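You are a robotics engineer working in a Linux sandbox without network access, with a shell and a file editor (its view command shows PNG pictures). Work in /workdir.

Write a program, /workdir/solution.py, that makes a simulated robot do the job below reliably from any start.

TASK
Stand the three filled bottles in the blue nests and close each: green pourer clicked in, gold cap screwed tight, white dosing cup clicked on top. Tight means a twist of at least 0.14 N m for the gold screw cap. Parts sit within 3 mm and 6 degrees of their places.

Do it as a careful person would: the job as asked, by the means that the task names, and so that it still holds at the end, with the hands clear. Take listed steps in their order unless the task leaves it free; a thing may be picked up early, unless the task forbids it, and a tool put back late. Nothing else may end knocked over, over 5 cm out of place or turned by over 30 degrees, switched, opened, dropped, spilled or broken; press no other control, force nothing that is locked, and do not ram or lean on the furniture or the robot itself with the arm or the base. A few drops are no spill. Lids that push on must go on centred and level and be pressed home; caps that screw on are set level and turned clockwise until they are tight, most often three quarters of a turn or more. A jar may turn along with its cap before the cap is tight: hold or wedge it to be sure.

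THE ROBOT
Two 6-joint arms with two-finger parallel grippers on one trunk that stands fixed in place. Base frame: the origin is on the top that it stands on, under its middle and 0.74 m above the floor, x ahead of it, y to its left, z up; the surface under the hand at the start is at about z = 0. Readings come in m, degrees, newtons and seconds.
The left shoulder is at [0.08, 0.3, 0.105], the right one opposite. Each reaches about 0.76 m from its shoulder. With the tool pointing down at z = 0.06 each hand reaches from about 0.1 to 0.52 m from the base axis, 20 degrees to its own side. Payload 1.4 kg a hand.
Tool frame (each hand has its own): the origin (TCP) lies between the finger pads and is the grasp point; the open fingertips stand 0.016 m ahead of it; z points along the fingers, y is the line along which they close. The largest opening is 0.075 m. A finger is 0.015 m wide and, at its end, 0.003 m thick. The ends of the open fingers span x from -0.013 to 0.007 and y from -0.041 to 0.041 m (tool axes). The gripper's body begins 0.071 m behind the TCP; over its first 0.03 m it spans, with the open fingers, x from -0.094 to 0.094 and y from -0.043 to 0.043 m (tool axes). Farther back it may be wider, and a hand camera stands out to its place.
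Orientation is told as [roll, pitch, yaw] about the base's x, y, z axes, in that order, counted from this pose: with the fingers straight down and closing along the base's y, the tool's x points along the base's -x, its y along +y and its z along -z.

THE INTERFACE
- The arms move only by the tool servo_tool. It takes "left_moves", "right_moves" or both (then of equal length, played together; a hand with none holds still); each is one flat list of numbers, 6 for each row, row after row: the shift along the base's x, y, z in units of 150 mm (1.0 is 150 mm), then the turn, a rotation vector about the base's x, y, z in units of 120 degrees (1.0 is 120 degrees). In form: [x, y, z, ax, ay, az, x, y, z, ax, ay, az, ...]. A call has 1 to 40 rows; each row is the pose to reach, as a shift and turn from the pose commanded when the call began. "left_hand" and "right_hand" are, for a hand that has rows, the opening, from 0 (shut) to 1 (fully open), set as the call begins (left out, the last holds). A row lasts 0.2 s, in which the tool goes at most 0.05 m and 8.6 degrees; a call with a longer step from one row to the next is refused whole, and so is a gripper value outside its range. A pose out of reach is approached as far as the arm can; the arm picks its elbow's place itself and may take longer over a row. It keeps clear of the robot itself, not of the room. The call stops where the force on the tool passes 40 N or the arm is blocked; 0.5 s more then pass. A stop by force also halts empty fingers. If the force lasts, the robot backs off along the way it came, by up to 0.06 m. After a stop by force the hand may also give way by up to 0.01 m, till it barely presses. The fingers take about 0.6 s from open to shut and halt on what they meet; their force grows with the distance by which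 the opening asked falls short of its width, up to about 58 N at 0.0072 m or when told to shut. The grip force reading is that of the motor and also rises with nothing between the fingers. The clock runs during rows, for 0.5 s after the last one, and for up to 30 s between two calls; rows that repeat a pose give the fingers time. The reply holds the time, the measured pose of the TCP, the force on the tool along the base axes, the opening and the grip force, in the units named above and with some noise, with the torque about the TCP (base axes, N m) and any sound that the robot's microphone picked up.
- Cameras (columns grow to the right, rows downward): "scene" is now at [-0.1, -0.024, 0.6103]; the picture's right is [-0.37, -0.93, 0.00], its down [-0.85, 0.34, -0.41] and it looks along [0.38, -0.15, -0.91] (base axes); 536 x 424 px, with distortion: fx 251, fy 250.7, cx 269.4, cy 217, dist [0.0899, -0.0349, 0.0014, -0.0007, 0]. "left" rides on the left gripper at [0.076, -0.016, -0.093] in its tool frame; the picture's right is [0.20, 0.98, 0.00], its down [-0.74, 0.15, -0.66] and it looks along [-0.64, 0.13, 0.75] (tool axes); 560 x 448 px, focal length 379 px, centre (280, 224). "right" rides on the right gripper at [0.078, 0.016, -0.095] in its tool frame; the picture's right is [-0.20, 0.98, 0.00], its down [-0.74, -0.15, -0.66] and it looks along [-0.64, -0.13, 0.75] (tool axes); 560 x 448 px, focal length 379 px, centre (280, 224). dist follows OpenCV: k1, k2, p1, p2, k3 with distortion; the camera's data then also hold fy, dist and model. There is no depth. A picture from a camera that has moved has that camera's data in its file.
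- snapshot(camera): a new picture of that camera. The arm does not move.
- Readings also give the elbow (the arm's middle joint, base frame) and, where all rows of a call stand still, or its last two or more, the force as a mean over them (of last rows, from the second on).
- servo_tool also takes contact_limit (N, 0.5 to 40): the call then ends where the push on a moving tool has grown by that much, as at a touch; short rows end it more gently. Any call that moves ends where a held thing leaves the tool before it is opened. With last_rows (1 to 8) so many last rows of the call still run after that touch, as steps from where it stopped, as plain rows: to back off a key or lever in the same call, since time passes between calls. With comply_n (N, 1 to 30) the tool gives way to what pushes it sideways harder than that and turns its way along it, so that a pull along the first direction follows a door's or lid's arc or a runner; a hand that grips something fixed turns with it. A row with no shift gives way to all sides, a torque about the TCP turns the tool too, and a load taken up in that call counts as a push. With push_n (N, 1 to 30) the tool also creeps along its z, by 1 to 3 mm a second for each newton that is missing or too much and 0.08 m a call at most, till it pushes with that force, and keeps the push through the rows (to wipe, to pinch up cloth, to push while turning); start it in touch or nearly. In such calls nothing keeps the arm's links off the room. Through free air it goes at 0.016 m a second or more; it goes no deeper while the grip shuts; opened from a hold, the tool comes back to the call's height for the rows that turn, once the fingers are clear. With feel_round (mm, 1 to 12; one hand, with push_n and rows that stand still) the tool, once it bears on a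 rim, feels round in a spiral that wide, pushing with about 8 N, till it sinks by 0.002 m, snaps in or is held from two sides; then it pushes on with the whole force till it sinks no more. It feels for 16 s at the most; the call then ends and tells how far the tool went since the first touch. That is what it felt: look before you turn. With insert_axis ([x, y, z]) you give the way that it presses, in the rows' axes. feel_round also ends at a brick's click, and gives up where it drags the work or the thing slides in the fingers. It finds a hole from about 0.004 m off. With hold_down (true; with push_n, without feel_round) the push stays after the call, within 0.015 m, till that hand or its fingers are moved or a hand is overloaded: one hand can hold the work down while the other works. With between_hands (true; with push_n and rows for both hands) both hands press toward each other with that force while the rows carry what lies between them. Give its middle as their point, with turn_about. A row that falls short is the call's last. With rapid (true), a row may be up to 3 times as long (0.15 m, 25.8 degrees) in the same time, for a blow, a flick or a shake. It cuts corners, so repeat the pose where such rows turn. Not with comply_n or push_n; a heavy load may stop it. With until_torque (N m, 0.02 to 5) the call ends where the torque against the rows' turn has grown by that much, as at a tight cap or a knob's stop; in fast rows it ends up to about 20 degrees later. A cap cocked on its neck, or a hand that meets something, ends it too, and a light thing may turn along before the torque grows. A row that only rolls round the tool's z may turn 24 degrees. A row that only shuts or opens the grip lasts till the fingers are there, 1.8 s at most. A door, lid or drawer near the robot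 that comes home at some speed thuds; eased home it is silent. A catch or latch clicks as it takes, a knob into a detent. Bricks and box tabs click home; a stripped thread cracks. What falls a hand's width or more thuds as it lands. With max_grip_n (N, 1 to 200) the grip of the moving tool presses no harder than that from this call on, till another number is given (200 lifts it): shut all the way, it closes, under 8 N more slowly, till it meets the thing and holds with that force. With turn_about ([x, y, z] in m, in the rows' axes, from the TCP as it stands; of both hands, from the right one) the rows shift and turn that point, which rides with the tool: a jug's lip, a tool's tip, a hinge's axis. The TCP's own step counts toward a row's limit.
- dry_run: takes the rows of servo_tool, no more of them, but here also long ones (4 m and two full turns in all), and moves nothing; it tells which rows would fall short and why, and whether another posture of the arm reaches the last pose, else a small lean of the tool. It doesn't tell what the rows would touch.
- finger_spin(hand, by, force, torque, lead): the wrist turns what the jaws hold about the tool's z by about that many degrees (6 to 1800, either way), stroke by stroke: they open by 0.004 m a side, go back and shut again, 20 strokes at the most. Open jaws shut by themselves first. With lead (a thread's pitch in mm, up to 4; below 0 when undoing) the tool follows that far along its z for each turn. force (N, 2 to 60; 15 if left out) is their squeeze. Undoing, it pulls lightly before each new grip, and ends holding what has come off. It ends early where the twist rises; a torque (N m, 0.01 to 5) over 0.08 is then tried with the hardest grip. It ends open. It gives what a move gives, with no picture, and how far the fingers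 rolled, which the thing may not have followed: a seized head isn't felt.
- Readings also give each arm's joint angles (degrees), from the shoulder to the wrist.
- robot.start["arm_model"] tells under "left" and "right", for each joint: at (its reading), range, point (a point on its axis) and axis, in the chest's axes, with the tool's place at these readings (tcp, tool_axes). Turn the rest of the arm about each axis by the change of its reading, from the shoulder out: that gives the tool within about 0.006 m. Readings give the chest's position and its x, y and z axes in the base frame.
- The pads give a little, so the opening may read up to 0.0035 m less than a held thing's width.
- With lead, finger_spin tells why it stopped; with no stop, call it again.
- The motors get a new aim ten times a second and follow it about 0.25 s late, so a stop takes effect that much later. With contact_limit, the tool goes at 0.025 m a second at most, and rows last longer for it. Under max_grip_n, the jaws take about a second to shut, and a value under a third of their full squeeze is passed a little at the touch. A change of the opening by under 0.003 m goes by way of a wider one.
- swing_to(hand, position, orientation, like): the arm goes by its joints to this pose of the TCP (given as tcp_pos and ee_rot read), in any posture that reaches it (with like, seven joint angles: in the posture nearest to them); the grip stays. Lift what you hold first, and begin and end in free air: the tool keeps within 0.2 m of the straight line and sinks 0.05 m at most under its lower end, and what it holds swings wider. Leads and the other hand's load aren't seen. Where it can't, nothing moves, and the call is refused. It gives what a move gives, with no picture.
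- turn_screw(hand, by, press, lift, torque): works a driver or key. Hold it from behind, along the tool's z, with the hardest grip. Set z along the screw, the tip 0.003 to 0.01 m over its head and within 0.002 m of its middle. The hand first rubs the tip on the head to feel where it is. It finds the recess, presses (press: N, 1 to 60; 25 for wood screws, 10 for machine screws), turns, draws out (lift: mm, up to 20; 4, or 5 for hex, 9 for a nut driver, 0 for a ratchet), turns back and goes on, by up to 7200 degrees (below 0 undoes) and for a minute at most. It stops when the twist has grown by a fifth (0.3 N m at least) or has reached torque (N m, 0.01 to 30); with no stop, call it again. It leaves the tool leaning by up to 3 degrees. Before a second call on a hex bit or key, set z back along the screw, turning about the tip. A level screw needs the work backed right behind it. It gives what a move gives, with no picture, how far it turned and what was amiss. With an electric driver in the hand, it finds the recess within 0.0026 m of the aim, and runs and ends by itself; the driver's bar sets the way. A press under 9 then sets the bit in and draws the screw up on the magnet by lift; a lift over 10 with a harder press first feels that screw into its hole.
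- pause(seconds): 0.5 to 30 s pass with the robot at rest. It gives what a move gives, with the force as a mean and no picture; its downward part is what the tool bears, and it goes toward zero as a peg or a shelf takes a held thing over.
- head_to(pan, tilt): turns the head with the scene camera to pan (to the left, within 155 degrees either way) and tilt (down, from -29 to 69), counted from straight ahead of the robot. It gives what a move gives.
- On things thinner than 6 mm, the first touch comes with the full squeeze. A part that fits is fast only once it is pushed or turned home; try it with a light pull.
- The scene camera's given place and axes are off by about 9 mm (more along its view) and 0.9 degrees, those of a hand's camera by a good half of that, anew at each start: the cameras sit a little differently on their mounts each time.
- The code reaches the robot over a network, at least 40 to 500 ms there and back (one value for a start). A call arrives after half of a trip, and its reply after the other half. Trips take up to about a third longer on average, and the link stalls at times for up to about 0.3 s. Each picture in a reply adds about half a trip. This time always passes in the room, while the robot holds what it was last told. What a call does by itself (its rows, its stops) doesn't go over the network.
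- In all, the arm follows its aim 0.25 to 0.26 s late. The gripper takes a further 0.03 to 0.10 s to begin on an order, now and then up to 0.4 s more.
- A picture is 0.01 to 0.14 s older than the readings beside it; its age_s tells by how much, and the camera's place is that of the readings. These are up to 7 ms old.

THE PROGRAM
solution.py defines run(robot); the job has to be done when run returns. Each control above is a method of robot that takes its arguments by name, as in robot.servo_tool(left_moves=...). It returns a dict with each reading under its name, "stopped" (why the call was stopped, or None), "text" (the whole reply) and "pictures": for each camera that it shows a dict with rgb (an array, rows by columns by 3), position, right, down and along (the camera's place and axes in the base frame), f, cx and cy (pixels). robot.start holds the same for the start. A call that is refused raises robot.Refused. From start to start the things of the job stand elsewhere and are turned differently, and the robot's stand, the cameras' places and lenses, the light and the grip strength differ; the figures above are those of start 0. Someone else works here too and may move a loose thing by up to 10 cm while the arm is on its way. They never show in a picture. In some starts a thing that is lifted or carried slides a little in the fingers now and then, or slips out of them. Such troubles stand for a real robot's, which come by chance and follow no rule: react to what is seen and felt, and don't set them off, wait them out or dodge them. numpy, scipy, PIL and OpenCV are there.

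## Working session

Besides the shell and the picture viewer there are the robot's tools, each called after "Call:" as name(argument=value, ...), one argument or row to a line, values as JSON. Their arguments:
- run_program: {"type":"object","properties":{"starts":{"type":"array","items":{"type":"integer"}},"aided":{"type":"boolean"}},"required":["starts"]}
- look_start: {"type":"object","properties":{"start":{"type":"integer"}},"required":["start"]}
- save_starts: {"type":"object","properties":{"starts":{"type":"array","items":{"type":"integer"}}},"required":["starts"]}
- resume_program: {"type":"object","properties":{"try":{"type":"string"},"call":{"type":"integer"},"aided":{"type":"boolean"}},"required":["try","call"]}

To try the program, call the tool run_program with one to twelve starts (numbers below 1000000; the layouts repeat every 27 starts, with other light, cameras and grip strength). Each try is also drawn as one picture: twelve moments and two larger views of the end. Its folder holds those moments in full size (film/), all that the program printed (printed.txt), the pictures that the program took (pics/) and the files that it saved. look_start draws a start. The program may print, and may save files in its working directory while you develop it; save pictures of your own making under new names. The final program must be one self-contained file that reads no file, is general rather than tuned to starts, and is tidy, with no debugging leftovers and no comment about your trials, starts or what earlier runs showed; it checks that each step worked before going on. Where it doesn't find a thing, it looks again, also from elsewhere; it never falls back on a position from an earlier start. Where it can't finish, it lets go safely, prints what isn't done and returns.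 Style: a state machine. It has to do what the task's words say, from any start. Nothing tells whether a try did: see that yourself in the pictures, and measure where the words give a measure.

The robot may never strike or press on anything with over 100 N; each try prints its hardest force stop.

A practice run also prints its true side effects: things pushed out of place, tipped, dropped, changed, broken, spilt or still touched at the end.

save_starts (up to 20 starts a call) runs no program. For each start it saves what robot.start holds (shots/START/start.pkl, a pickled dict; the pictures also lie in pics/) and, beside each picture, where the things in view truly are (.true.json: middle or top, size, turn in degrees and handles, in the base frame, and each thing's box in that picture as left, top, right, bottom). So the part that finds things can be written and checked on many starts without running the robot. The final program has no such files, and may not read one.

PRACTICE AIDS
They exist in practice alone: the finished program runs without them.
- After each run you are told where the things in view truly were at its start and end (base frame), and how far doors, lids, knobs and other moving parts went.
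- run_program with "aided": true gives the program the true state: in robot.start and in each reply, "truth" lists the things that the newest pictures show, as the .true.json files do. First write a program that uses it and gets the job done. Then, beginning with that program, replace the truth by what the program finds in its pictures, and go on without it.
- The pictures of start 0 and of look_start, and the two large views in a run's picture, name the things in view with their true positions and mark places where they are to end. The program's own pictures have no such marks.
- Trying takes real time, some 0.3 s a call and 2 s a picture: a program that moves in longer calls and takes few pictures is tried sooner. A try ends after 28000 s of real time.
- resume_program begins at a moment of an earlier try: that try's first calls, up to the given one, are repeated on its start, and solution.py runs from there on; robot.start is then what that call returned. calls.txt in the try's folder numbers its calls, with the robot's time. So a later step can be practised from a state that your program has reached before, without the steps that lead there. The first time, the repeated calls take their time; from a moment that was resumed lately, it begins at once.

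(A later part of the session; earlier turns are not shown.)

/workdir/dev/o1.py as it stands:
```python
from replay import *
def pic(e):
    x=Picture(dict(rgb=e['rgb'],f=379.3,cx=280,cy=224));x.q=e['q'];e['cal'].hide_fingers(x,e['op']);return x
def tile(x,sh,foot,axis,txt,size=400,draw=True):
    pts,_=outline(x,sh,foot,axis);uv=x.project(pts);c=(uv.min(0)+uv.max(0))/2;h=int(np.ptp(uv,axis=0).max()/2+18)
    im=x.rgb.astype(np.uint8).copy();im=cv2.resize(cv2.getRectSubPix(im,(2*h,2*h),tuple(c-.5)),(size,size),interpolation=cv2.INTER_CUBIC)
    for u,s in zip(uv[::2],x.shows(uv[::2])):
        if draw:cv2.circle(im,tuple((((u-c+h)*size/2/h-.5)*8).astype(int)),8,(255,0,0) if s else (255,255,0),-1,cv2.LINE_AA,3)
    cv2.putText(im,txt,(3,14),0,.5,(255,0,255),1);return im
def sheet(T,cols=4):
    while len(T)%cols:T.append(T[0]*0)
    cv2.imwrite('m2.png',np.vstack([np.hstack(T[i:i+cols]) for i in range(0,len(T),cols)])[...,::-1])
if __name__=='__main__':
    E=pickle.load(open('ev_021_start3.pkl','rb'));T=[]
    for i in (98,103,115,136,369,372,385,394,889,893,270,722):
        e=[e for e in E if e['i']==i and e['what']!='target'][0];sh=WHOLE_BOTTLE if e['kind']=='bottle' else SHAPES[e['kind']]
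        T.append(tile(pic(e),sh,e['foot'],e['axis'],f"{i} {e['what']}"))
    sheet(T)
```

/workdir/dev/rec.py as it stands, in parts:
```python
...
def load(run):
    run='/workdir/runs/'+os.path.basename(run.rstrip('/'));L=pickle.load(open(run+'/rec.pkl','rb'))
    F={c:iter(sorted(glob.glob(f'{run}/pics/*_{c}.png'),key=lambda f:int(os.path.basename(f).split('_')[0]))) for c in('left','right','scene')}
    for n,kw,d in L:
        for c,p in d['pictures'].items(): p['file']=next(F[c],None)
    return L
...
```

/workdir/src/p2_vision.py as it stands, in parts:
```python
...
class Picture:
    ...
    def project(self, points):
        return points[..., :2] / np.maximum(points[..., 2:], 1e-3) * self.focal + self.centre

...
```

View /workdir/dev/m2.png

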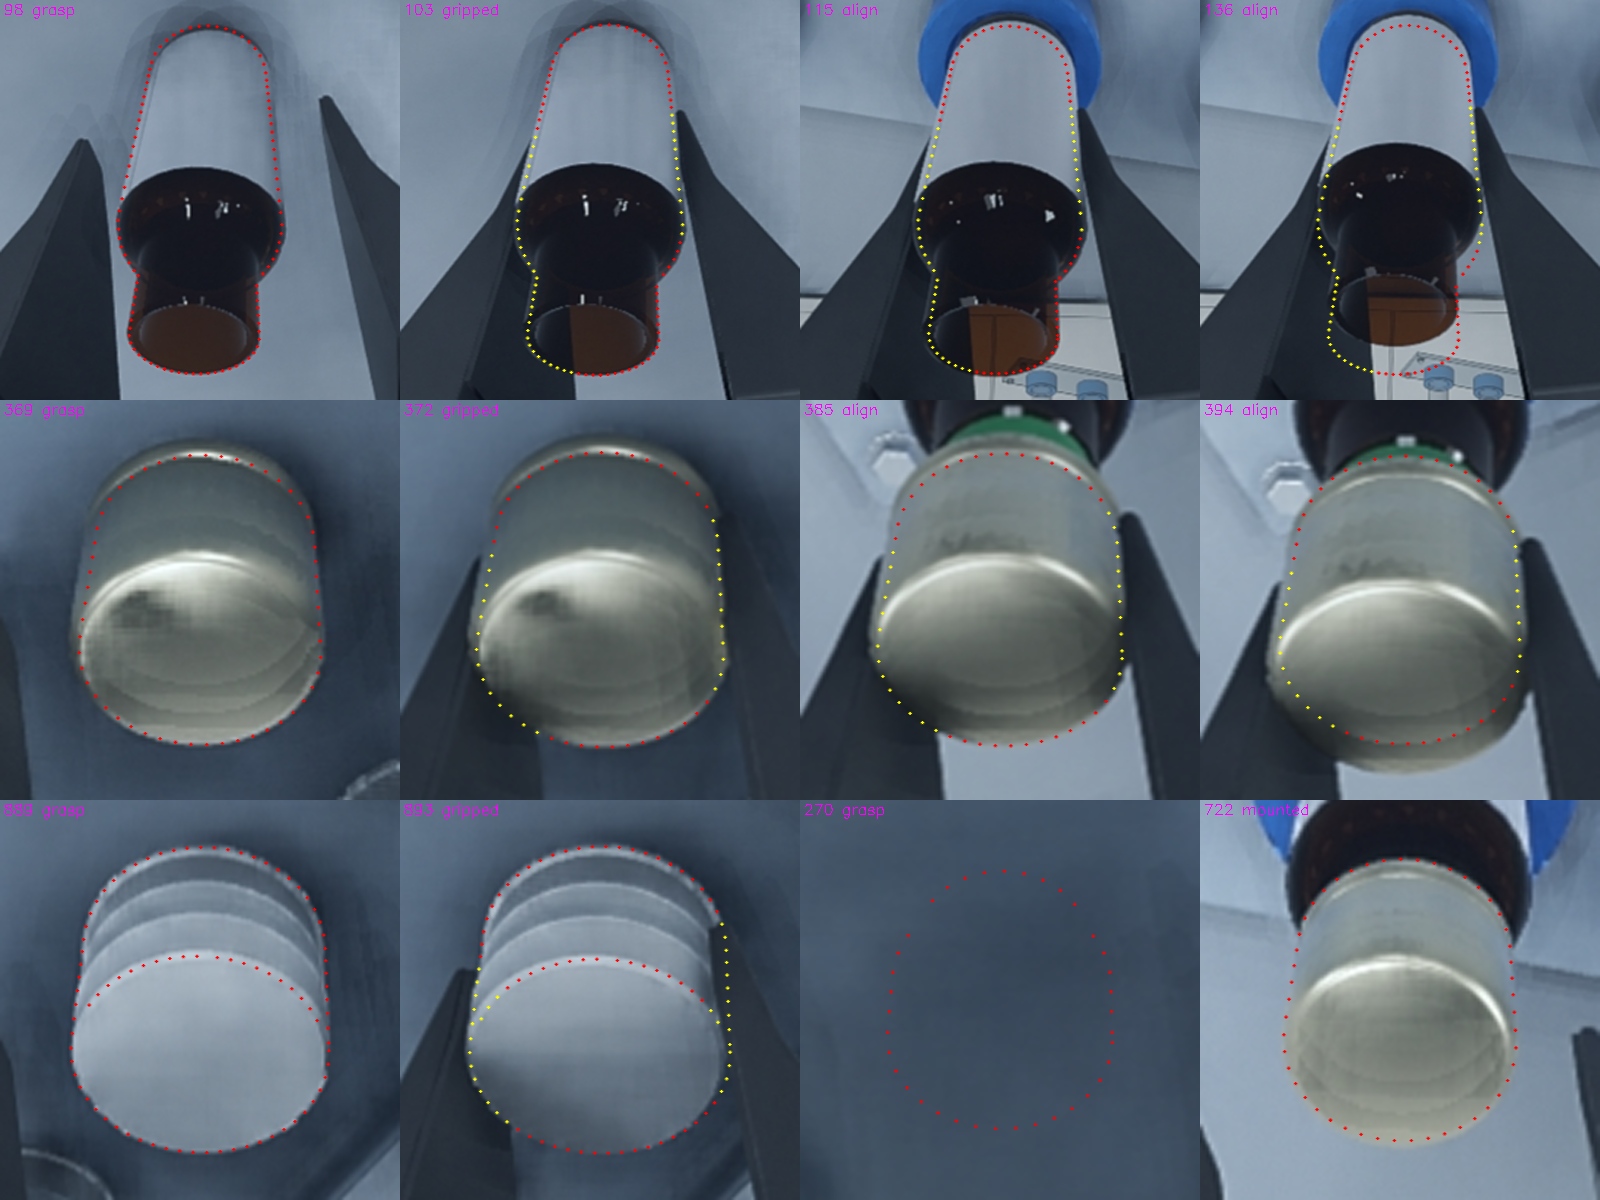

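```bash
cd /workdir/dev; cat > o2.py <<'E'
from o1 import *
E=pickle.load(open('ev_021_start3.pkl','rb'));T=[];C=[];D=[]
for i in (369,792,385,722,834):
    e=[e for e in E if e['i']==i and e['what']!='target'][0];sh=SHAPES[e['kind']];x=pic(e);b=cv2.GaussianBlur(x.balanced,(0,0),.6)
    T.append(tile(x,sh,e['foot'],e['axis'],f"{i}",320,False))
    x.rgb=np.repeat(np.clip(128+600*np.log((b[...,0]+b[...,1]+.1)/(2*b[...,2]+.1)),0,255)[...,None],3,2);C.append(tile(x,sh,e['foot'],e['axis'],"ratio",320,False))
for i in (98,115,136,72,88):
    e=[e for e in E if e['i']==i and e['what']!='target'][0];x=pic(e);u=x.project(e['foot']+e['axis']*.003)
    D.append(cv2.resize(cv2.getRectSubPix(e['rgb'],(130,130),tuple(u)),(320,320),interpolation=cv2.INTER_CUBIC))
sheet(T+C+D,5)
E
python o2.py
```

```text
(no output)
```

View /workdir/dev/m2.png

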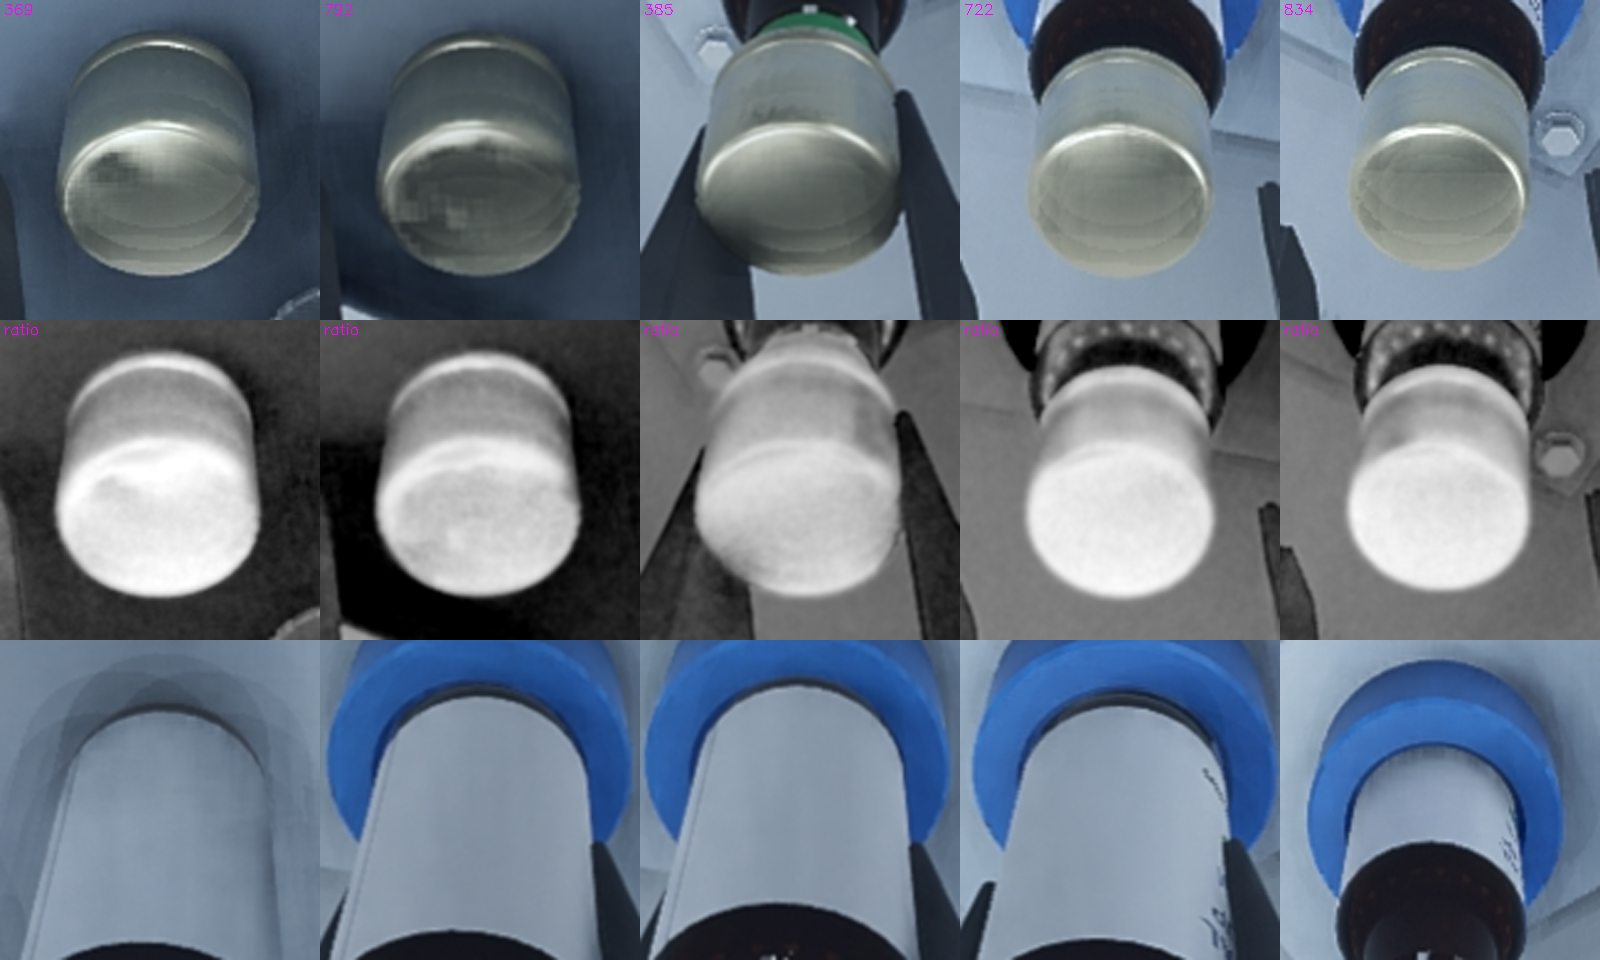

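```bash
cd /workdir && ls . src dev && wc -l src/*.py && cat src/p1_kin.py
```

```text
.:
dev
pics
runs
shots
solution.py
src
start0

dev:
__pycache__
c1.py
c2.pkl
c2.py
c3.py
c4.py
d1.py
d2.py
e1.py
e10.py
e2.py
e3.py
e4.py
e5.py
e6.py
e7.py
e8.py
e9.py
ev_021_start3.pkl
f1.py
g1.py
harness.py
k0.py
k1.py
lib0.py
lib1.py
m0.png
m1.png
m2.png
mont.py
o1.py
o2.py
rec.py
replay.py
s0.png
t1.py
th0.pkl
top.py
v1.py
v2.py
v3.py
v4.py
v5.pkl
v5.py
v6.py
v7.py
vis0.py

src:
__pycache__
p1_kin.py
p2_vision.py
p3_calib.py
p4_arm.py
p5_job.py
  115 src/p1_kin.py
  242 src/p2_vision.py
  202 src/p3_calib.py
  206 src/p4_arm.py
  537 src/p5_job.py
 1302 total
"""Stand three bottles in their nests and close each with pourer, screw cap and dosing cup."""
import re
from functools import cached_property

import cv2
import numpy as np
from scipy.optimize import least_squares
from scipy.spatial.transform import Rotation

rad, deg, norm = np.radians, np.degrees, np.linalg.norm
UP = np.array([0.0, 0.0, 1.0])


# ---------------------------------------------------------------- arm geometry
# Joint vectors are (azimuth, shoulder, elbow, wrist pitch, wrist yaw, roll), alike for both arms.

TOOL_DOWN = np.diag([-1.0, 1.0, -1.0])
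SHOULDER, UPPER_ARM, FOREARM, WRIST_LINK = (0.02, 0.105), 0.264, (0.245, 0.06), 0.074
WRIST_TO_TCP = np.array([0.044, 0.0, 0.1662])
JOINT_LOW, JOINT_HIGH = rad([-145, -86, -86, -176, -86, -115]), rad([145, 116, 83, -3, 86, 115])
JOINT_STIFFNESS = np.array([80.0, 80.0, 80.0, 10.0, 10.0, 10.0])


def turn(vector):
    return Rotation.from_rotvec(vector).as_matrix()


def turn_between(new, old):
    return Rotation.from_matrix(new @ np.swapaxes(old, -1, -2)).as_rotvec()


def about(axis, angle):
    """Rotation matrices about base axis 0, 1 or 2, for any array of angles."""
    angle = np.asarray(angle, float)
    i, j = (axis + 1) % 3, (axis + 2) % 3
    out = np.zeros(angle.shape + (3, 3))
    out[..., axis, axis] = 1
    out[..., i, i] = out[..., j, j] = np.cos(angle)
    out[..., j, i] = np.sin(angle)
    out[..., i, j] = -np.sin(angle)
    return out


def tool_down(yaw, pitch=0.0):
    """Fingers down; a negative pitch swings the tips away from the hand camera."""
    return about(2, yaw) @ about(1, pitch) @ TOOL_DOWN


def apply(rot, vector):
    return (rot @ np.asarray(vector, float)[..., None])[..., 0]


def unit(vector):
    return vector / norm(vector, axis=-1, keepdims=True)


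def wrap(angle):
    return (angle + np.pi) % (2 * np.pi) - np.pi


class Chain:
    """Kinematics of one arm; all methods take single poses or arrays of them."""

    def __init__(self, hand):
        self.side = 1 if hand == "left" else -1
        self.base = np.array([0.06, 0.3 * self.side, 0.0])

    def links(self, q):
        """Shoulder, elbow, wrist pitch joint, wrist centre, and the frames of the links after them."""
        swing = about(2, q[..., 0])
        frames = [swing @ about(1, q[..., 1:n].sum(-1)) for n in (2, 3, 4)]
        frames.append(frames[2] @ about(0, q[..., 4]) @ about(2, q[..., 5]) @ TOOL_DOWN)
        points = [self.base + swing @ [SHOULDER[0], 0, SHOULDER[1]]]
        for frame, link in zip(frames, ([0, 0, UPPER_ARM], [FOREARM[0], 0, FOREARM[1]], [0, 0, -WRIST_LINK])):
            points.append(points[-1] + frame @ link)
        return points, frames

    def pose(self, q):
        points, frames = self.links(q)
        return points[3] + frames[3] @ WRIST_TO_TCP, frames[3]

    def joints(self, position, rot):
        """Inverse kinematics; NaN where the arm is too short."""
        wrist = position - rot @ WRIST_TO_TCP - self.base
        azimuth = np.arctan2(wrist[..., 1], wrist[..., 0])
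        local = about(2, -azimuth) @ rot @ TOOL_DOWN
        pitch = np.arctan2(local[..., 0, 2], local[..., 2, 2])
        yaw = -np.arcsin(np.clip(local[..., 1, 2], -1, 1))
        roll = np.arctan2(local[..., 1, 0], local[..., 1, 1])
        out = np.hypot(wrist[..., 0], wrist[..., 1]) + WRIST_LINK * np.sin(pitch) - SHOULDER[0]
        up = wrist[..., 2] + WRIST_LINK * np.cos(pitch) - SHOULDER[1]
        fore = np.hypot(*FOREARM)
        cosine = (out ** 2 + up ** 2 - UPPER_ARM ** 2 - fore ** 2) / (2 * UPPER_ARM * fore)
        bend = np.arccos(np.where(np.abs(cosine) <= 1, cosine, np.nan))
        shoulder = np.arctan2(out, up) - np.arctan2(fore * np.sin(bend), UPPER_ARM + fore * np.cos(bend))
        elbow = bend - np.arctan2(*FOREARM)
        return np.stack([azimuth, shoulder, elbow, pitch - shoulder - elbow, yaw, roll], -1)

    def jacobian(self, q):
        """Rows: the TCP's shift and turn for a unit turn of each joint."""
        points, frames = self.links(q)
        tcp = points[3] + frames[3] @ WRIST_TO_TCP
        axes = np.array([UP] + [frames[0][:, 1]] * 3 + [frames[2][:, 0], -frames[3][:, 2]])
        return np.c_[np.cross(axes, tcp - np.array([self.base] + points + points[3:])), axes]

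    def polar(self, radius, azimuth, height):
        return self.base + [radius * np.cos(azimuth), radius * np.sin(azimuth), height]

    def bearing(self, point):
        offset = np.asarray(point)[..., :2] - self.base[:2]
        return norm(offset, axis=-1), np.arctan2(offset[..., 1], offset[..., 0])


def within_limits(q):
    return np.all((q >= JOINT_LOW) & (q <= JOINT_HIGH), axis=-1)
```

```bash
cd /workdir && cat src/p2_vision.py
```

```text
from p1_kin import *  # build: drop


# ---------------------------------------------------------------- the things

class Shape:
    """A turned part. Profiles are (radius, height) in mm: convex pieces give its outline, rims the creases
    inside it, and core the stretch by whose tint it is known. mix weighs the colours for its edges."""

    def __init__(self, kind, pieces, core, tint, contrast, mix, rims=(), floor=0.0):
        self.kind, self.tint, self.contrast, self.floor = kind, tint, contrast, floor * 1e-3
        self.pieces = [np.array(piece) * 1e-3 for piece in pieces]
        self.rims = [np.array(rim) * 1e-3 for rim in rims]
        self.core, self.mix = np.array(core) * 1e-3, np.array(mix, np.float32)
        self.middle = self.core[:, 1].mean()
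        self.radius, self.height = np.concatenate(self.pieces).max(0)


NECK = [[(11.5, 75), (11.5, 92.6)], [(17.5, 65.4), (16.7, 68.8), (15.1, 71.8), (11.2, 75)]]
SHAPES = {shape.kind: shape for shape in (
    Shape("nest", [[(28.1, 6.8), (28.1, 31.6), (27.6, 32.2)]], [(28, 30), (28, 32)], 0.14, 0.16,
          [(-1.2, 0, 1.2), (0.2, 0.2, 0)]),
    Shape("bottle", NECK, [(17.5, 66), (11.5, 93)], 0.85, 0.45, [(0, 0.7, 0.7)]),
    Shape("pourer", [[(10.6, 8.7), (10.4, 17.4), (10, 17.7)], [(7.8, 0), (8.75, 1.5), (8.8, 9)]],
          [(9, 1), (10.5, 18)], 0.08, 0.12, [(-1.2, 2, -0.8)], floor=4),
    Shape("cap", [[(14.0, 1.5), (13.8, 22.7), (12.8, 23.4)]], [(14, 1), (13.7, 23)], 0.012, 0.05,
          [(1.6, 0.8, -2.2), (0.15, 0.15, 0.15)], floor=4),
    Shape("cup", [[(18, 0.2), (17.5, 2), (16.9, 24.5), (16, 25.4)]], [(16.7, 18), (16.7, 25)], -0.25, 0.15,
          [(0.7, 0.6, 0.4)], rims=[(16.5, 25.0)], floor=4))}
WHOLE_BOTTLE = Shape("bottle", [NECK[0], [(16, 0), (17.5, 2.5)] + NECK[1]], [(17.5, 66), (11.5, 93)], 0.6, 0.45,
                     [(0.6, 0.6, 0.6), (-0.7, 0, 0.7)])
MOUNTED = {"pourer": Shape("pourer", [[(10.6, 8.7), (10.4, 17.4), (10, 17.7)]], [(10.5, 9), (10.5, 18)], 0.08, 0.12,
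                           [(-1.2, 2, -0.8)])}
CIRCLE = np.stack([np.cos(np.arange(64) * np.pi / 32), np.sin(np.arange(64) * np.pi / 32)], -1)

# The gripper in tool axes; finger points count y from the pad's face.
FINGERTIP = np.array([6.7, 1.4, 16.0]) * 1e-3
FINGER = [np.array(piece) * 1e-3 for piece in (
    [(6.7, 0, 16), (6.7, 3, 16), (-4, 0, 16), (-4, 3, 16), (8.2, 7, -12), (8.2, 0, -12), (-20, 0, -12)],
    [(8.2, 7, -12), (8.2, 0, -12), (-20, 0, -12), (8, 22.5, -48.7), (8, 27, -72), (9, 0, -72), (-55, 0, -72)])]


def axes_round(axis):
    first = unit(np.cross(axis, [1.0, 0, 0] if abs(axis[0]) < 0.8 else [0, 1.0, 0]))
    return np.stack([first, np.cross(axis, first), axis])


class Picture:
    """One hand camera picture. Points are in the camera's axes unless said otherwise."""

    def __init__(self, data):
        self.rgb = data["rgb"].astype(np.float32)
        self.focal, self.centre = data["f"], np.array([data["cx"], data["cy"]])
        self.size = np.array(self.rgb.shape[1::-1])
        self.hidden = np.zeros(self.rgb.shape[:2], np.uint8)

    def project(self, points):
        return points[..., :2] / np.maximum(points[..., 2:], 1e-3) * self.focal + self.centre

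    def rays(self, pixels):
        flat = (np.asarray(pixels, float) - self.centre) / self.focal
        return np.concatenate([flat, np.ones_like(flat[..., :1])], -1)

    def sample(self, image, pixels):
        grid = (pixels - 0.5).astype(np.float32)
        return cv2.remap(image, grid[..., 0], grid[..., 1], cv2.INTER_LINEAR, borderMode=cv2.BORDER_REPLICATE)

    def shows(self, pixels, hidden=None):
        inside = np.all((pixels > 2) & (pixels < self.size - 2), -1)
        index = np.clip(pixels, 0, self.size - 1).astype(int)
        return inside & ((self.hidden if hidden is None else hidden)[index[..., 1], index[..., 0]] == 0)

    def covered(self, bodies, margin=2):
        """The hidden mask with the convex hulls of some sets of points added."""
        mask = np.zeros_like(self.hidden)
        for points in bodies:
            hull = cv2.convexHull(np.clip(self.project(points) - 0.5, -4e3, 4e3).astype(np.float32))
            cv2.fillConvexPoly(mask, np.round(hull * 8).astype(np.int32), 1, shift=3)
        disc = cv2.getStructuringElement(cv2.MORPH_ELLIPSE, (2 * margin + 1,) * 2)
        return self.hidden | cv2.dilate(mask, disc)

    @cached_property
    def balanced(self):
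        """The colours with the bench's grey taken as 1."""
        pixels = self.rgb[::4, ::4][self.hidden[::4, ::4] == 0]
        level = pixels.mean(1)
        plain = (level >= np.median(level)) & (np.ptp(pixels, axis=1) < 0.45 * level)
        return self.rgb / np.maximum(np.median(pixels[plain] if plain.sum() > 50 else pixels, 0), 10)

    @cached_property
    def tints(self):
        """For each kind, an image that is high on things of that kind."""
        red, green, blue = cv2.split(cv2.GaussianBlur(self.balanced, (0, 0), 0.8))
        total = red + green + blue + 0.3
        return {"nest": (blue - np.maximum(red, 0.8 * green)) * 1.5 / total,
                "pourer": (green - np.maximum(red, blue)) * 2 / total,
                "cap": (np.minimum(red, green) - blue) * 2 / total,
                "bottle": -np.log(blue + 0.12) + 3 * np.clip((red - green) / total, -0.1, 0.1),
                "cup": np.log(np.minimum(np.minimum(red, green), blue) + 0.1)}

    def edges(self, pixels, normals, reach, mix, hidden):
        """Distance along each normal to the nearest strong edge, and that edge's strength."""
        steps = np.arange(-reach - 1, reach + 1.01, 0.5)
        along = normals[:, None, ::-1] * [-1, 1]
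        line = pixels[:, None] + steps[:, None] * normals[:, None]
        profile = sum(self.sample(self.balanced, line + k * along) for k in (-1, 0, 1)) @ mix.T * 55
        slope, steps = norm(profile[:, 2:] - profile[:, :-2], axis=2), steps[1:-1]
        rows = np.arange(len(slope))
        peak = np.argmax((slope * np.exp(-0.5 * (steps / (0.9 * reach)) ** 2))[:, 1:-1], 1) + 1
        for _ in range(2):
            uphill = (slope[rows, peak + 1] > slope[rows, peak]) * 1 - (slope[rows, peak - 1] > slope[rows, peak])
            peak = np.clip(peak + uphill, 1, len(steps) - 2)
        before, best, after = (slope[rows, peak + k] for k in (-1, 0, 1))
        offset = steps[peak] + 0.25 * np.clip((before - after) / np.minimum(before - 2 * best + after, -1e-6), -2, 2)
        return offset, best * (best > 3.5) * self.shows(pixels + offset[:, None] * normals, hidden)


def solid(piece, foot, axis):
    """Points on a turned profile that stands at foot."""
    rings = np.concatenate([np.c_[CIRCLE * radius, np.full(len(CIRCLE), z)] for radius, z in piece])
    return foot + rings @ axes_round(axis)


def outline(picture, shape, foot, axis):
    """Points, about 2.5 pixels apart, where the shape shows an edge, with their normals in the picture."""
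    loops = []
    for piece in shape.pieces + [rim[None] for rim in shape.rims]:
        corners = solid(piece, foot, axis)
        corners = corners[cv2.convexHull(picture.project(corners).astype(np.float32), returnPoints=False)[:, 0]]
        pixels = picture.project(corners)
        sides = np.roll(pixels, -1, 0) - pixels
        lengths = norm(sides, axis=1) + 1e-9
        normals = sides[:, ::-1] * [1, -1] / lengths[:, None]
        normals *= np.sign(np.sum(normals * (pixels - pixels.mean(0))))
        ends = np.r_[0, np.cumsum(lengths)]
        marks = np.linspace(0, ends[-1], int(np.clip(ends[-1] / 2.5, 20, 160)), endpoint=False)
        side = np.searchsorted(ends, marks, "right") - 1
        share = ((marks - ends[side]) / lengths[side])[:, None]
        points = corners[side] * (1 - share) + np.roll(corners, -1, 0)[side] * share
        loops.append((points, normals[side], normals, np.sum(pixels * normals, 1)))
    kept = []
    for i, (points, normals, _, _) in enumerate(loops):
        outside = [(picture.project(points) @ other[2].T - other[3]).max(1) for other in loops[:len(shape.pieces)]]
        if i < len(shape.pieces):
            keep = np.all([gap > (j < i) for j, gap in enumerate(outside) if j != i] + [points[:, 2] > 0], 0)
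        else:
            keep = outside[0] < -3
        kept.append((points[keep], normals[keep]))
    return np.concatenate([k[0] for k in kept]), np.concatenate([k[1] for k in kept])


class Fit:
    """A shape fitted to the edges in a picture: its foot, how well that is known, and how well it matches."""

    def __init__(self, picture, shape, foot, axis, hidden=None, prior=None, reaches=(6, 4, 2.5, 2)):
        prior = np.eye(3) / 0.03 ** 2 if prior is None else prior
        self.picture, self.shape, self.foot, self.axis = picture, shape, foot, axis
        self.match = self.seen = 0.0
        for reach in reaches:
            points, normals = outline(picture, shape, self.foot, axis)
            if len(points) < 8 or self.middle[2] < 0.04:
                self.match = 0.0
                return
            pixels = picture.project(points)
            offset, strength = picture.edges(pixels, normals, reach, shape.mix, hidden)
            slopes = np.c_[normals, -np.sum(normals * points[:, :2] / points[:, 2:], 1)] * picture.focal / points[:, 2:]
            shift = np.zeros(3)
            for scale in (reach / 2, reach / 4, reach / 4):
                weight = np.minimum(strength / 15, 1) / (1 + ((offset - slopes @ shift) / scale) ** 2) ** 2
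                self.information = slopes.T @ (slopes * weight[:, None]) + np.eye(3)
                pull = slopes.T @ (weight * offset) + prior @ (foot - self.foot)
                shift = np.linalg.solve(self.information + prior, pull)
            self.foot = self.foot + shift
            visible = picture.shows(pixels, hidden)
            self.seen = visible.mean()
            self.match = np.sum((np.abs(offset - slopes @ shift) < 0.8) & (strength > 0)) / max(visible.sum(), 1)
        inside = picture.project(solid(shape.core * [0.8, 1], self.foot, axis))
        inside = inside[picture.shows(inside, hidden)]
        if len(inside) < 8 or np.median(picture.sample(picture.tints[shape.kind], inside[None])) < shape.tint:
            self.match = 0.0

    @property
    def middle(self):
        return self.foot + self.axis * self.shape.middle

    @property
    def spread(self):
        """The covariance of the place; the distance, read from the size, is the least sure."""
        return (np.linalg.inv(self.information) + np.eye(3) * (0.0012 * norm(self.middle)) ** 2
                + np.outer(self.middle, self.middle) * 0.012 ** 2)

    def good(self, seen=0.5):
        return self.match > 0.62 and self.seen > seen


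def notice(picture, shape, up, height, floor):
    """Rough feet of upright things of one kind on a level plane, best first, found by their colour.

    up is the vertical in camera axes and height the camera's height; floor is that of the plane."""
    tint = picture.tints[shape.kind]
    level = axes_round(up)
    pixels = np.stack(np.meshgrid(np.arange(1.5, picture.size[0], 3), np.arange(1.5, picture.size[1], 3)), -1).reshape(-1, 2)
    busy = cv2.dilate(tint, np.ones((9, 9))) - cv2.blur(tint, (101, 101))
    rays = picture.rays(pixels)
    fall = -rays @ up
    keep = (fall > 0.3) & (picture.sample(busy, pixels[None])[0] > 0.4 * shape.contrast if len(pixels) < 32000 else True)
    drop = height - floor - shape.middle
    middles = (rays[keep] * (drop / fall[keep])[:, None]) @ level[:2].T
    if drop < 0.03 or not len(middles):
        return []
    spokes = CIRCLE[::3]
    scales = drop / (height - floor - shape.core[:, 1])
    extent = middles @ spokes.T * scales[:, None, None] + (shape.core[:, 0] * scales)[:, None, None]
    ring = extent.argmax(0)
    centres, radii = middles[:, None] * scales[ring][..., None], (shape.core[:, 0] * scales)[ring][..., None]
    inner, outer = (picture.project((centres + radii * k * spokes) @ level[:2] - drop * up) for k in (0.78, 1.25))
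    visible = picture.shows(inner) & picture.shows(outer)
    step = np.clip((picture.sample(tint, inner) - picture.sample(tint, outer)) / shape.contrast, -1, 1)
    score = np.sum(step * visible, 1) / np.maximum(visible.sum(1), 0.7 * len(spokes))
    score += 0.05 * np.mean(visible * np.abs(step), 1)
    feet = []
    while len(feet) < 8 and score.max() > 0.5:
        best = middles[score.argmax()]
        near = norm(middles - best, axis=1) < 1.5 * shape.radius
        top = near & (score > score.max() - 0.05)
        feet.append(middles[top].mean(0) @ level[:2] - (height - floor) * up)
        score[near] = 0
    return feet


def find_fingertip(grey, guess):
    """The topmost point of the dark finger near a guessed pixel, or None."""
    left, top = np.maximum(np.round(guess).astype(int) - 50, 0)
    window = cv2.resize(cv2.GaussianBlur(grey, (0, 0), 0.7)[top:top + 120, left:left + 100], None, fx=4, fy=4)
    dark = window < (np.percentile(window, 4) + np.percentile(window, 70)) / 2
    count, labels = cv2.connectedComponents(dark.astype(np.uint8))
    if count < 2 or not labels[-1].any():
        return None
    rows, columns = np.nonzero(labels == np.bincount(labels[-1])[1:].argmax() + 1)
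    if rows.min() == 0:
        return None
    return np.array([(columns[rows < rows.min() + 10].mean() + 0.5) / 4 + left, rows.min() / 4 + top])
```

```bash
cd /workdir && cat src/p3_calib.py
```

```text
from p2_vision import *  # build: drop


# ---------------------------------------------------------------- calibration and map

def camera_pose(data):
    left, _, right = np.linalg.svd(np.stack([data["right"], data["down"], data["along"]], 1))
    return np.array(data["position"], float), left @ right


def read_pose(reply, hand):
    rot = Rotation.from_euler("xyz", reply[hand + "_ee_rot"], degrees=True).as_matrix()
    return np.array(reply[hand + "_tcp_pos"], float), rot @ TOOL_DOWN


class Calibration:
    """How the true hand and its camera differ from what the motors report.

    Values: six joint offsets, four sags under gravity, the camera's turn and shift on its mount, and the
    arm's height over the bench."""

    SPREAD = np.r_[rad([0.05, 2, 2, 2, 2, 2]), rad([1, 1, 1, 1]), rad([0.7] * 3), [0.005] * 3, 0.002]

    def __init__(self, chain, hand, start):
        self.chain = chain
        tcp, tool = read_pose(start, hand)
        place, axes = camera_pose(start["pictures"][hand])
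        self.given_place, self.given_axes = tool.T @ (place - tcp), tool.T @ axes
        self.values = np.zeros(len(self.SPREAD))
        self.tips = []

    def joints_of(self, data):
        """The joint readings at which a picture was taken."""
        place, axes = camera_pose(data)
        tool = axes @ self.given_axes.T
        return self.chain.joints(place - tool @ self.given_place, tool)

    def mount(self, values=None):
        values = self.values if values is None else values
        return self.given_place + values[13:16], turn(values[10:13]) @ self.given_axes

    def error(self, q, values=None):
        values = self.values if values is None else values
        upper, fore, hand = np.sin(q[..., 1]), np.cos(q[..., 1:3].sum(-1)) - 0.8, np.sin(q[..., 1:4].sum(-1))
        error = np.zeros_like(q) + values[:6]
        error[..., 1] += values[6] * upper + values[7] * fore
        error[..., 2] += values[8] * fore
        error[..., 3] += values[9] * hand
        return error

    def tool(self, q, values=None):
        values = self.values if values is None else values
        tcp, rot = self.chain.pose(q + self.error(q, values))
        return tcp + UP * values[16], rot

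    def camera(self, q, values=None):
        (tcp, rot), (place, axes) = self.tool(q, values), self.mount(values)
        return tcp + rot @ place, rot @ axes

    def joints_for(self, tcp, rot):
        """The joint readings at which the hand truly has this pose."""
        true = self.chain.joints(tcp - UP * self.values[16], rot)
        return true - self.error(true - self.error(true))

    def to_camera(self, points, values=None):
        place, axes = self.mount(values)
        return (points - place) @ axes

    def tip_errors(self, values):
        """How far, in units of their noise, the fingertips are seen from where they should be."""
        if not self.tips:
            return np.zeros(0)
        points = self.to_camera(np.array([point for point, _ in self.tips]), values)
        return ((points[:, :2] / points[:, 2:] - [ray[:2] for _, ray in self.tips]) / 0.0008).ravel()

    def adjust(self, things):
        """Fit the values and the things' places to all their sightings; returns each sighting's misfit."""
        fits = [fit for thing in things for fit in thing.fits]
        which = np.repeat(np.arange(len(things)), [len(thing.fits) for thing in things])
        q = np.array([fit.picture.q for fit in fits])
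        seen = np.array([fit.middle for fit in fits])
        roots = np.linalg.inv(np.linalg.cholesky(np.array([fit.spread for fit in fits])))
        raised = np.outer([fit.shape.middle for fit in fits], UP)
        feet, floors = np.array([thing.foot for thing in things]), np.array([thing.shape.floor for thing in things])
        count = len(self.values)

        def errors(values):
            place, axes = self.camera(q, values)
            whiten = roots @ np.swapaxes(axes, 1, 2)
            return apply(whiten, feet[which] + raised - place) - apply(roots, seen), whiten

        for softness in (1e3, 1e2, 9, 9, 9):
            error, whiten = errors(self.values)
            tips = self.tip_errors(self.values)
            nudged = self.values + 1e-6 * np.eye(count)
            slopes = np.zeros((len(which), 3, count + feet.size))
            slopes[..., :count] = np.stack([(errors(values)[0] - error) / 1e-6 for values in nudged], -1)
            for axis in range(3):
                slopes[np.arange(len(which)), :, count + 3 * which + axis] = whiten[..., axis]
            weight = 1 / np.sqrt(1 + np.sum(error ** 2, 1) / softness)
            slopes = (slopes * weight[:, None, None]).reshape(-1, slopes.shape[-1])
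            tip_slopes = np.stack([(self.tip_errors(values) - tips) / 1e-6 for values in nudged], -1)
            lift = feet[:, 2] - floors
            firmness = np.c_[np.ones((len(feet), 2)), 1 / (0.0003 ** 2 + lift ** 2 / softness)].ravel()
            firmness = np.r_[self.SPREAD ** -2, firmness]
            normal = slopes.T @ slopes + np.diag(firmness)
            pull = slopes.T @ (error * weight[:, None]).ravel() + firmness * np.r_[self.values, np.outer(lift, UP).ravel()]
            normal[:count, :count] += tip_slopes.T @ tip_slopes
            pull[:count] += tip_slopes.T @ tips
            step = np.linalg.solve(normal, -pull)
            self.values = self.values + step[:count]
            feet = feet + step[count:].reshape(-1, 3)
        for thing, foot in zip(things, feet):
            thing.foot = foot
        return norm(errors(self.values)[0], axis=1)

    def learn_mount(self, pictures, opening):
        """Place the camera on the hand by the two fingertips, which stay put while the background changes."""
        grey = np.median([picture.rgb.mean(2) for picture in pictures], 0)
        for side in (1, -1):
            point = (FINGERTIP + [0, opening / 2, 0]) * [1, side, 1]
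            pixel = find_fingertip(grey, pictures[0].project(self.to_camera(point)))
            if pixel is not None:
                self.tips.append((point, pictures[0].rays(pixel)))
        self.values = least_squares(lambda values: np.r_[self.tip_errors(values), values / self.SPREAD],
                                    self.values, x_scale=self.SPREAD).x

    def hide_fingers(self, picture, opening):
        fingers = [self.to_camera((piece + [0, opening / 2, 0]) * [1, side, 1]) for piece in FINGER for side in (1, -1)]
        picture.hidden = picture.covered(fingers, 3)
        picture.hidden[int(0.89 * picture.size[1]):] = 1

    def place_of(self, fit, floor=None):
        """The foot of a fitted shape in the base frame; with a floor, the likeliest place on that."""
        place, axes = self.camera(fit.picture.q)
        foot = place + axes @ fit.middle - UP * fit.shape.middle
        if floor is None:
            return foot
        column = axes @ fit.spread @ axes[2]
        return foot + column * (floor - foot[2]) / column[2]

    def refit(self, picture, shape, foot, hidden=None, level=True):
        """The fit of an upright shape expected near this foot; if level, at just that height."""
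        place, axes = self.camera(picture.q)
        prior = np.eye(3) / 0.03 ** 2 + level * np.outer(axes[2], axes[2]) / 2e-5 ** 2
        return Fit(picture, shape, (foot - place) @ axes, axes[2], hidden, prior, (10, 6, 4, 2.5, 2))

    def stands(self, fit, slack):
        """Whether the fit's size agrees, within a share of its distance, with a thing on its usual floor."""
        return fit.good() and norm(self.place_of(fit) - self.place_of(fit, fit.shape.floor)) < slack * norm(fit.middle)

    def detect(self, picture, slack):
        """Fits of the upright things in a picture; where two claim the same spot, the better one."""
        place, axes = self.camera(picture.q)
        fits = [Fit(picture, shape, foot, axes[2])
                for shape in SHAPES.values() for foot in notice(picture, shape, axes[2], place[2], shape.floor)]
        kept = []
        for fit in sorted(fits, key=lambda fit: -fit.match):
            apart = [norm(unit(fit.middle) - unit(other.middle)) * norm(fit.middle) for other in kept]
            if self.stands(fit, slack) and min(apart, default=1) > 0.012:
                kept.append(fit)
        return kept


class Thing:
    """Something that stands on the bench or in the tray, with the fits that tell where."""

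    def __init__(self, shape, foot):
        self.shape, self.kind, self.foot = shape, shape.kind, foot
        self.fits, self.doubt, self.gone = [], 0, False
        self.stack = []


def gather(calibration, fits, things, gate):
    """Add each fit to the thing that it shows, or to a new one."""
    for fit in fits:
        foot = calibration.place_of(fit, fit.shape.floor)
        near = [thing for thing in things
                if thing.kind == fit.shape.kind and not thing.gone and norm((thing.foot - foot)[:2]) < gate]
        if not near:
            near = [Thing(fit.shape, foot)]
            things += near
        min(near, key=lambda thing: norm(thing.foot - foot)).fits.append(fit)


def map_out(calibration, pictures):
    """Calibrate the arm on a series of overlapping pictures, and return the things that they show."""
    things, fits = [], []
    for picture in pictures:
        found = calibration.detect(picture, 0.15)
        fits += found
        gather(calibration, [fit for fit in found if fit.match > 0.75], things, 0.025)
        if any(len(thing.fits) > 1 for thing in things):
            calibration.adjust(things)
    for slack, gate in ((0.08, 0.018), (0.06, 0.012)):
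        fits = [Fit(fit.picture, fit.shape, fit.foot, calibration.camera(fit.picture.q)[1][2], reaches=(3, 2))
                for fit in fits]
        things = []
        gather(calibration, [fit for fit in fits if calibration.stands(fit, slack)], things, gate)
        if things:
            calibration.adjust(things)
    return things
```

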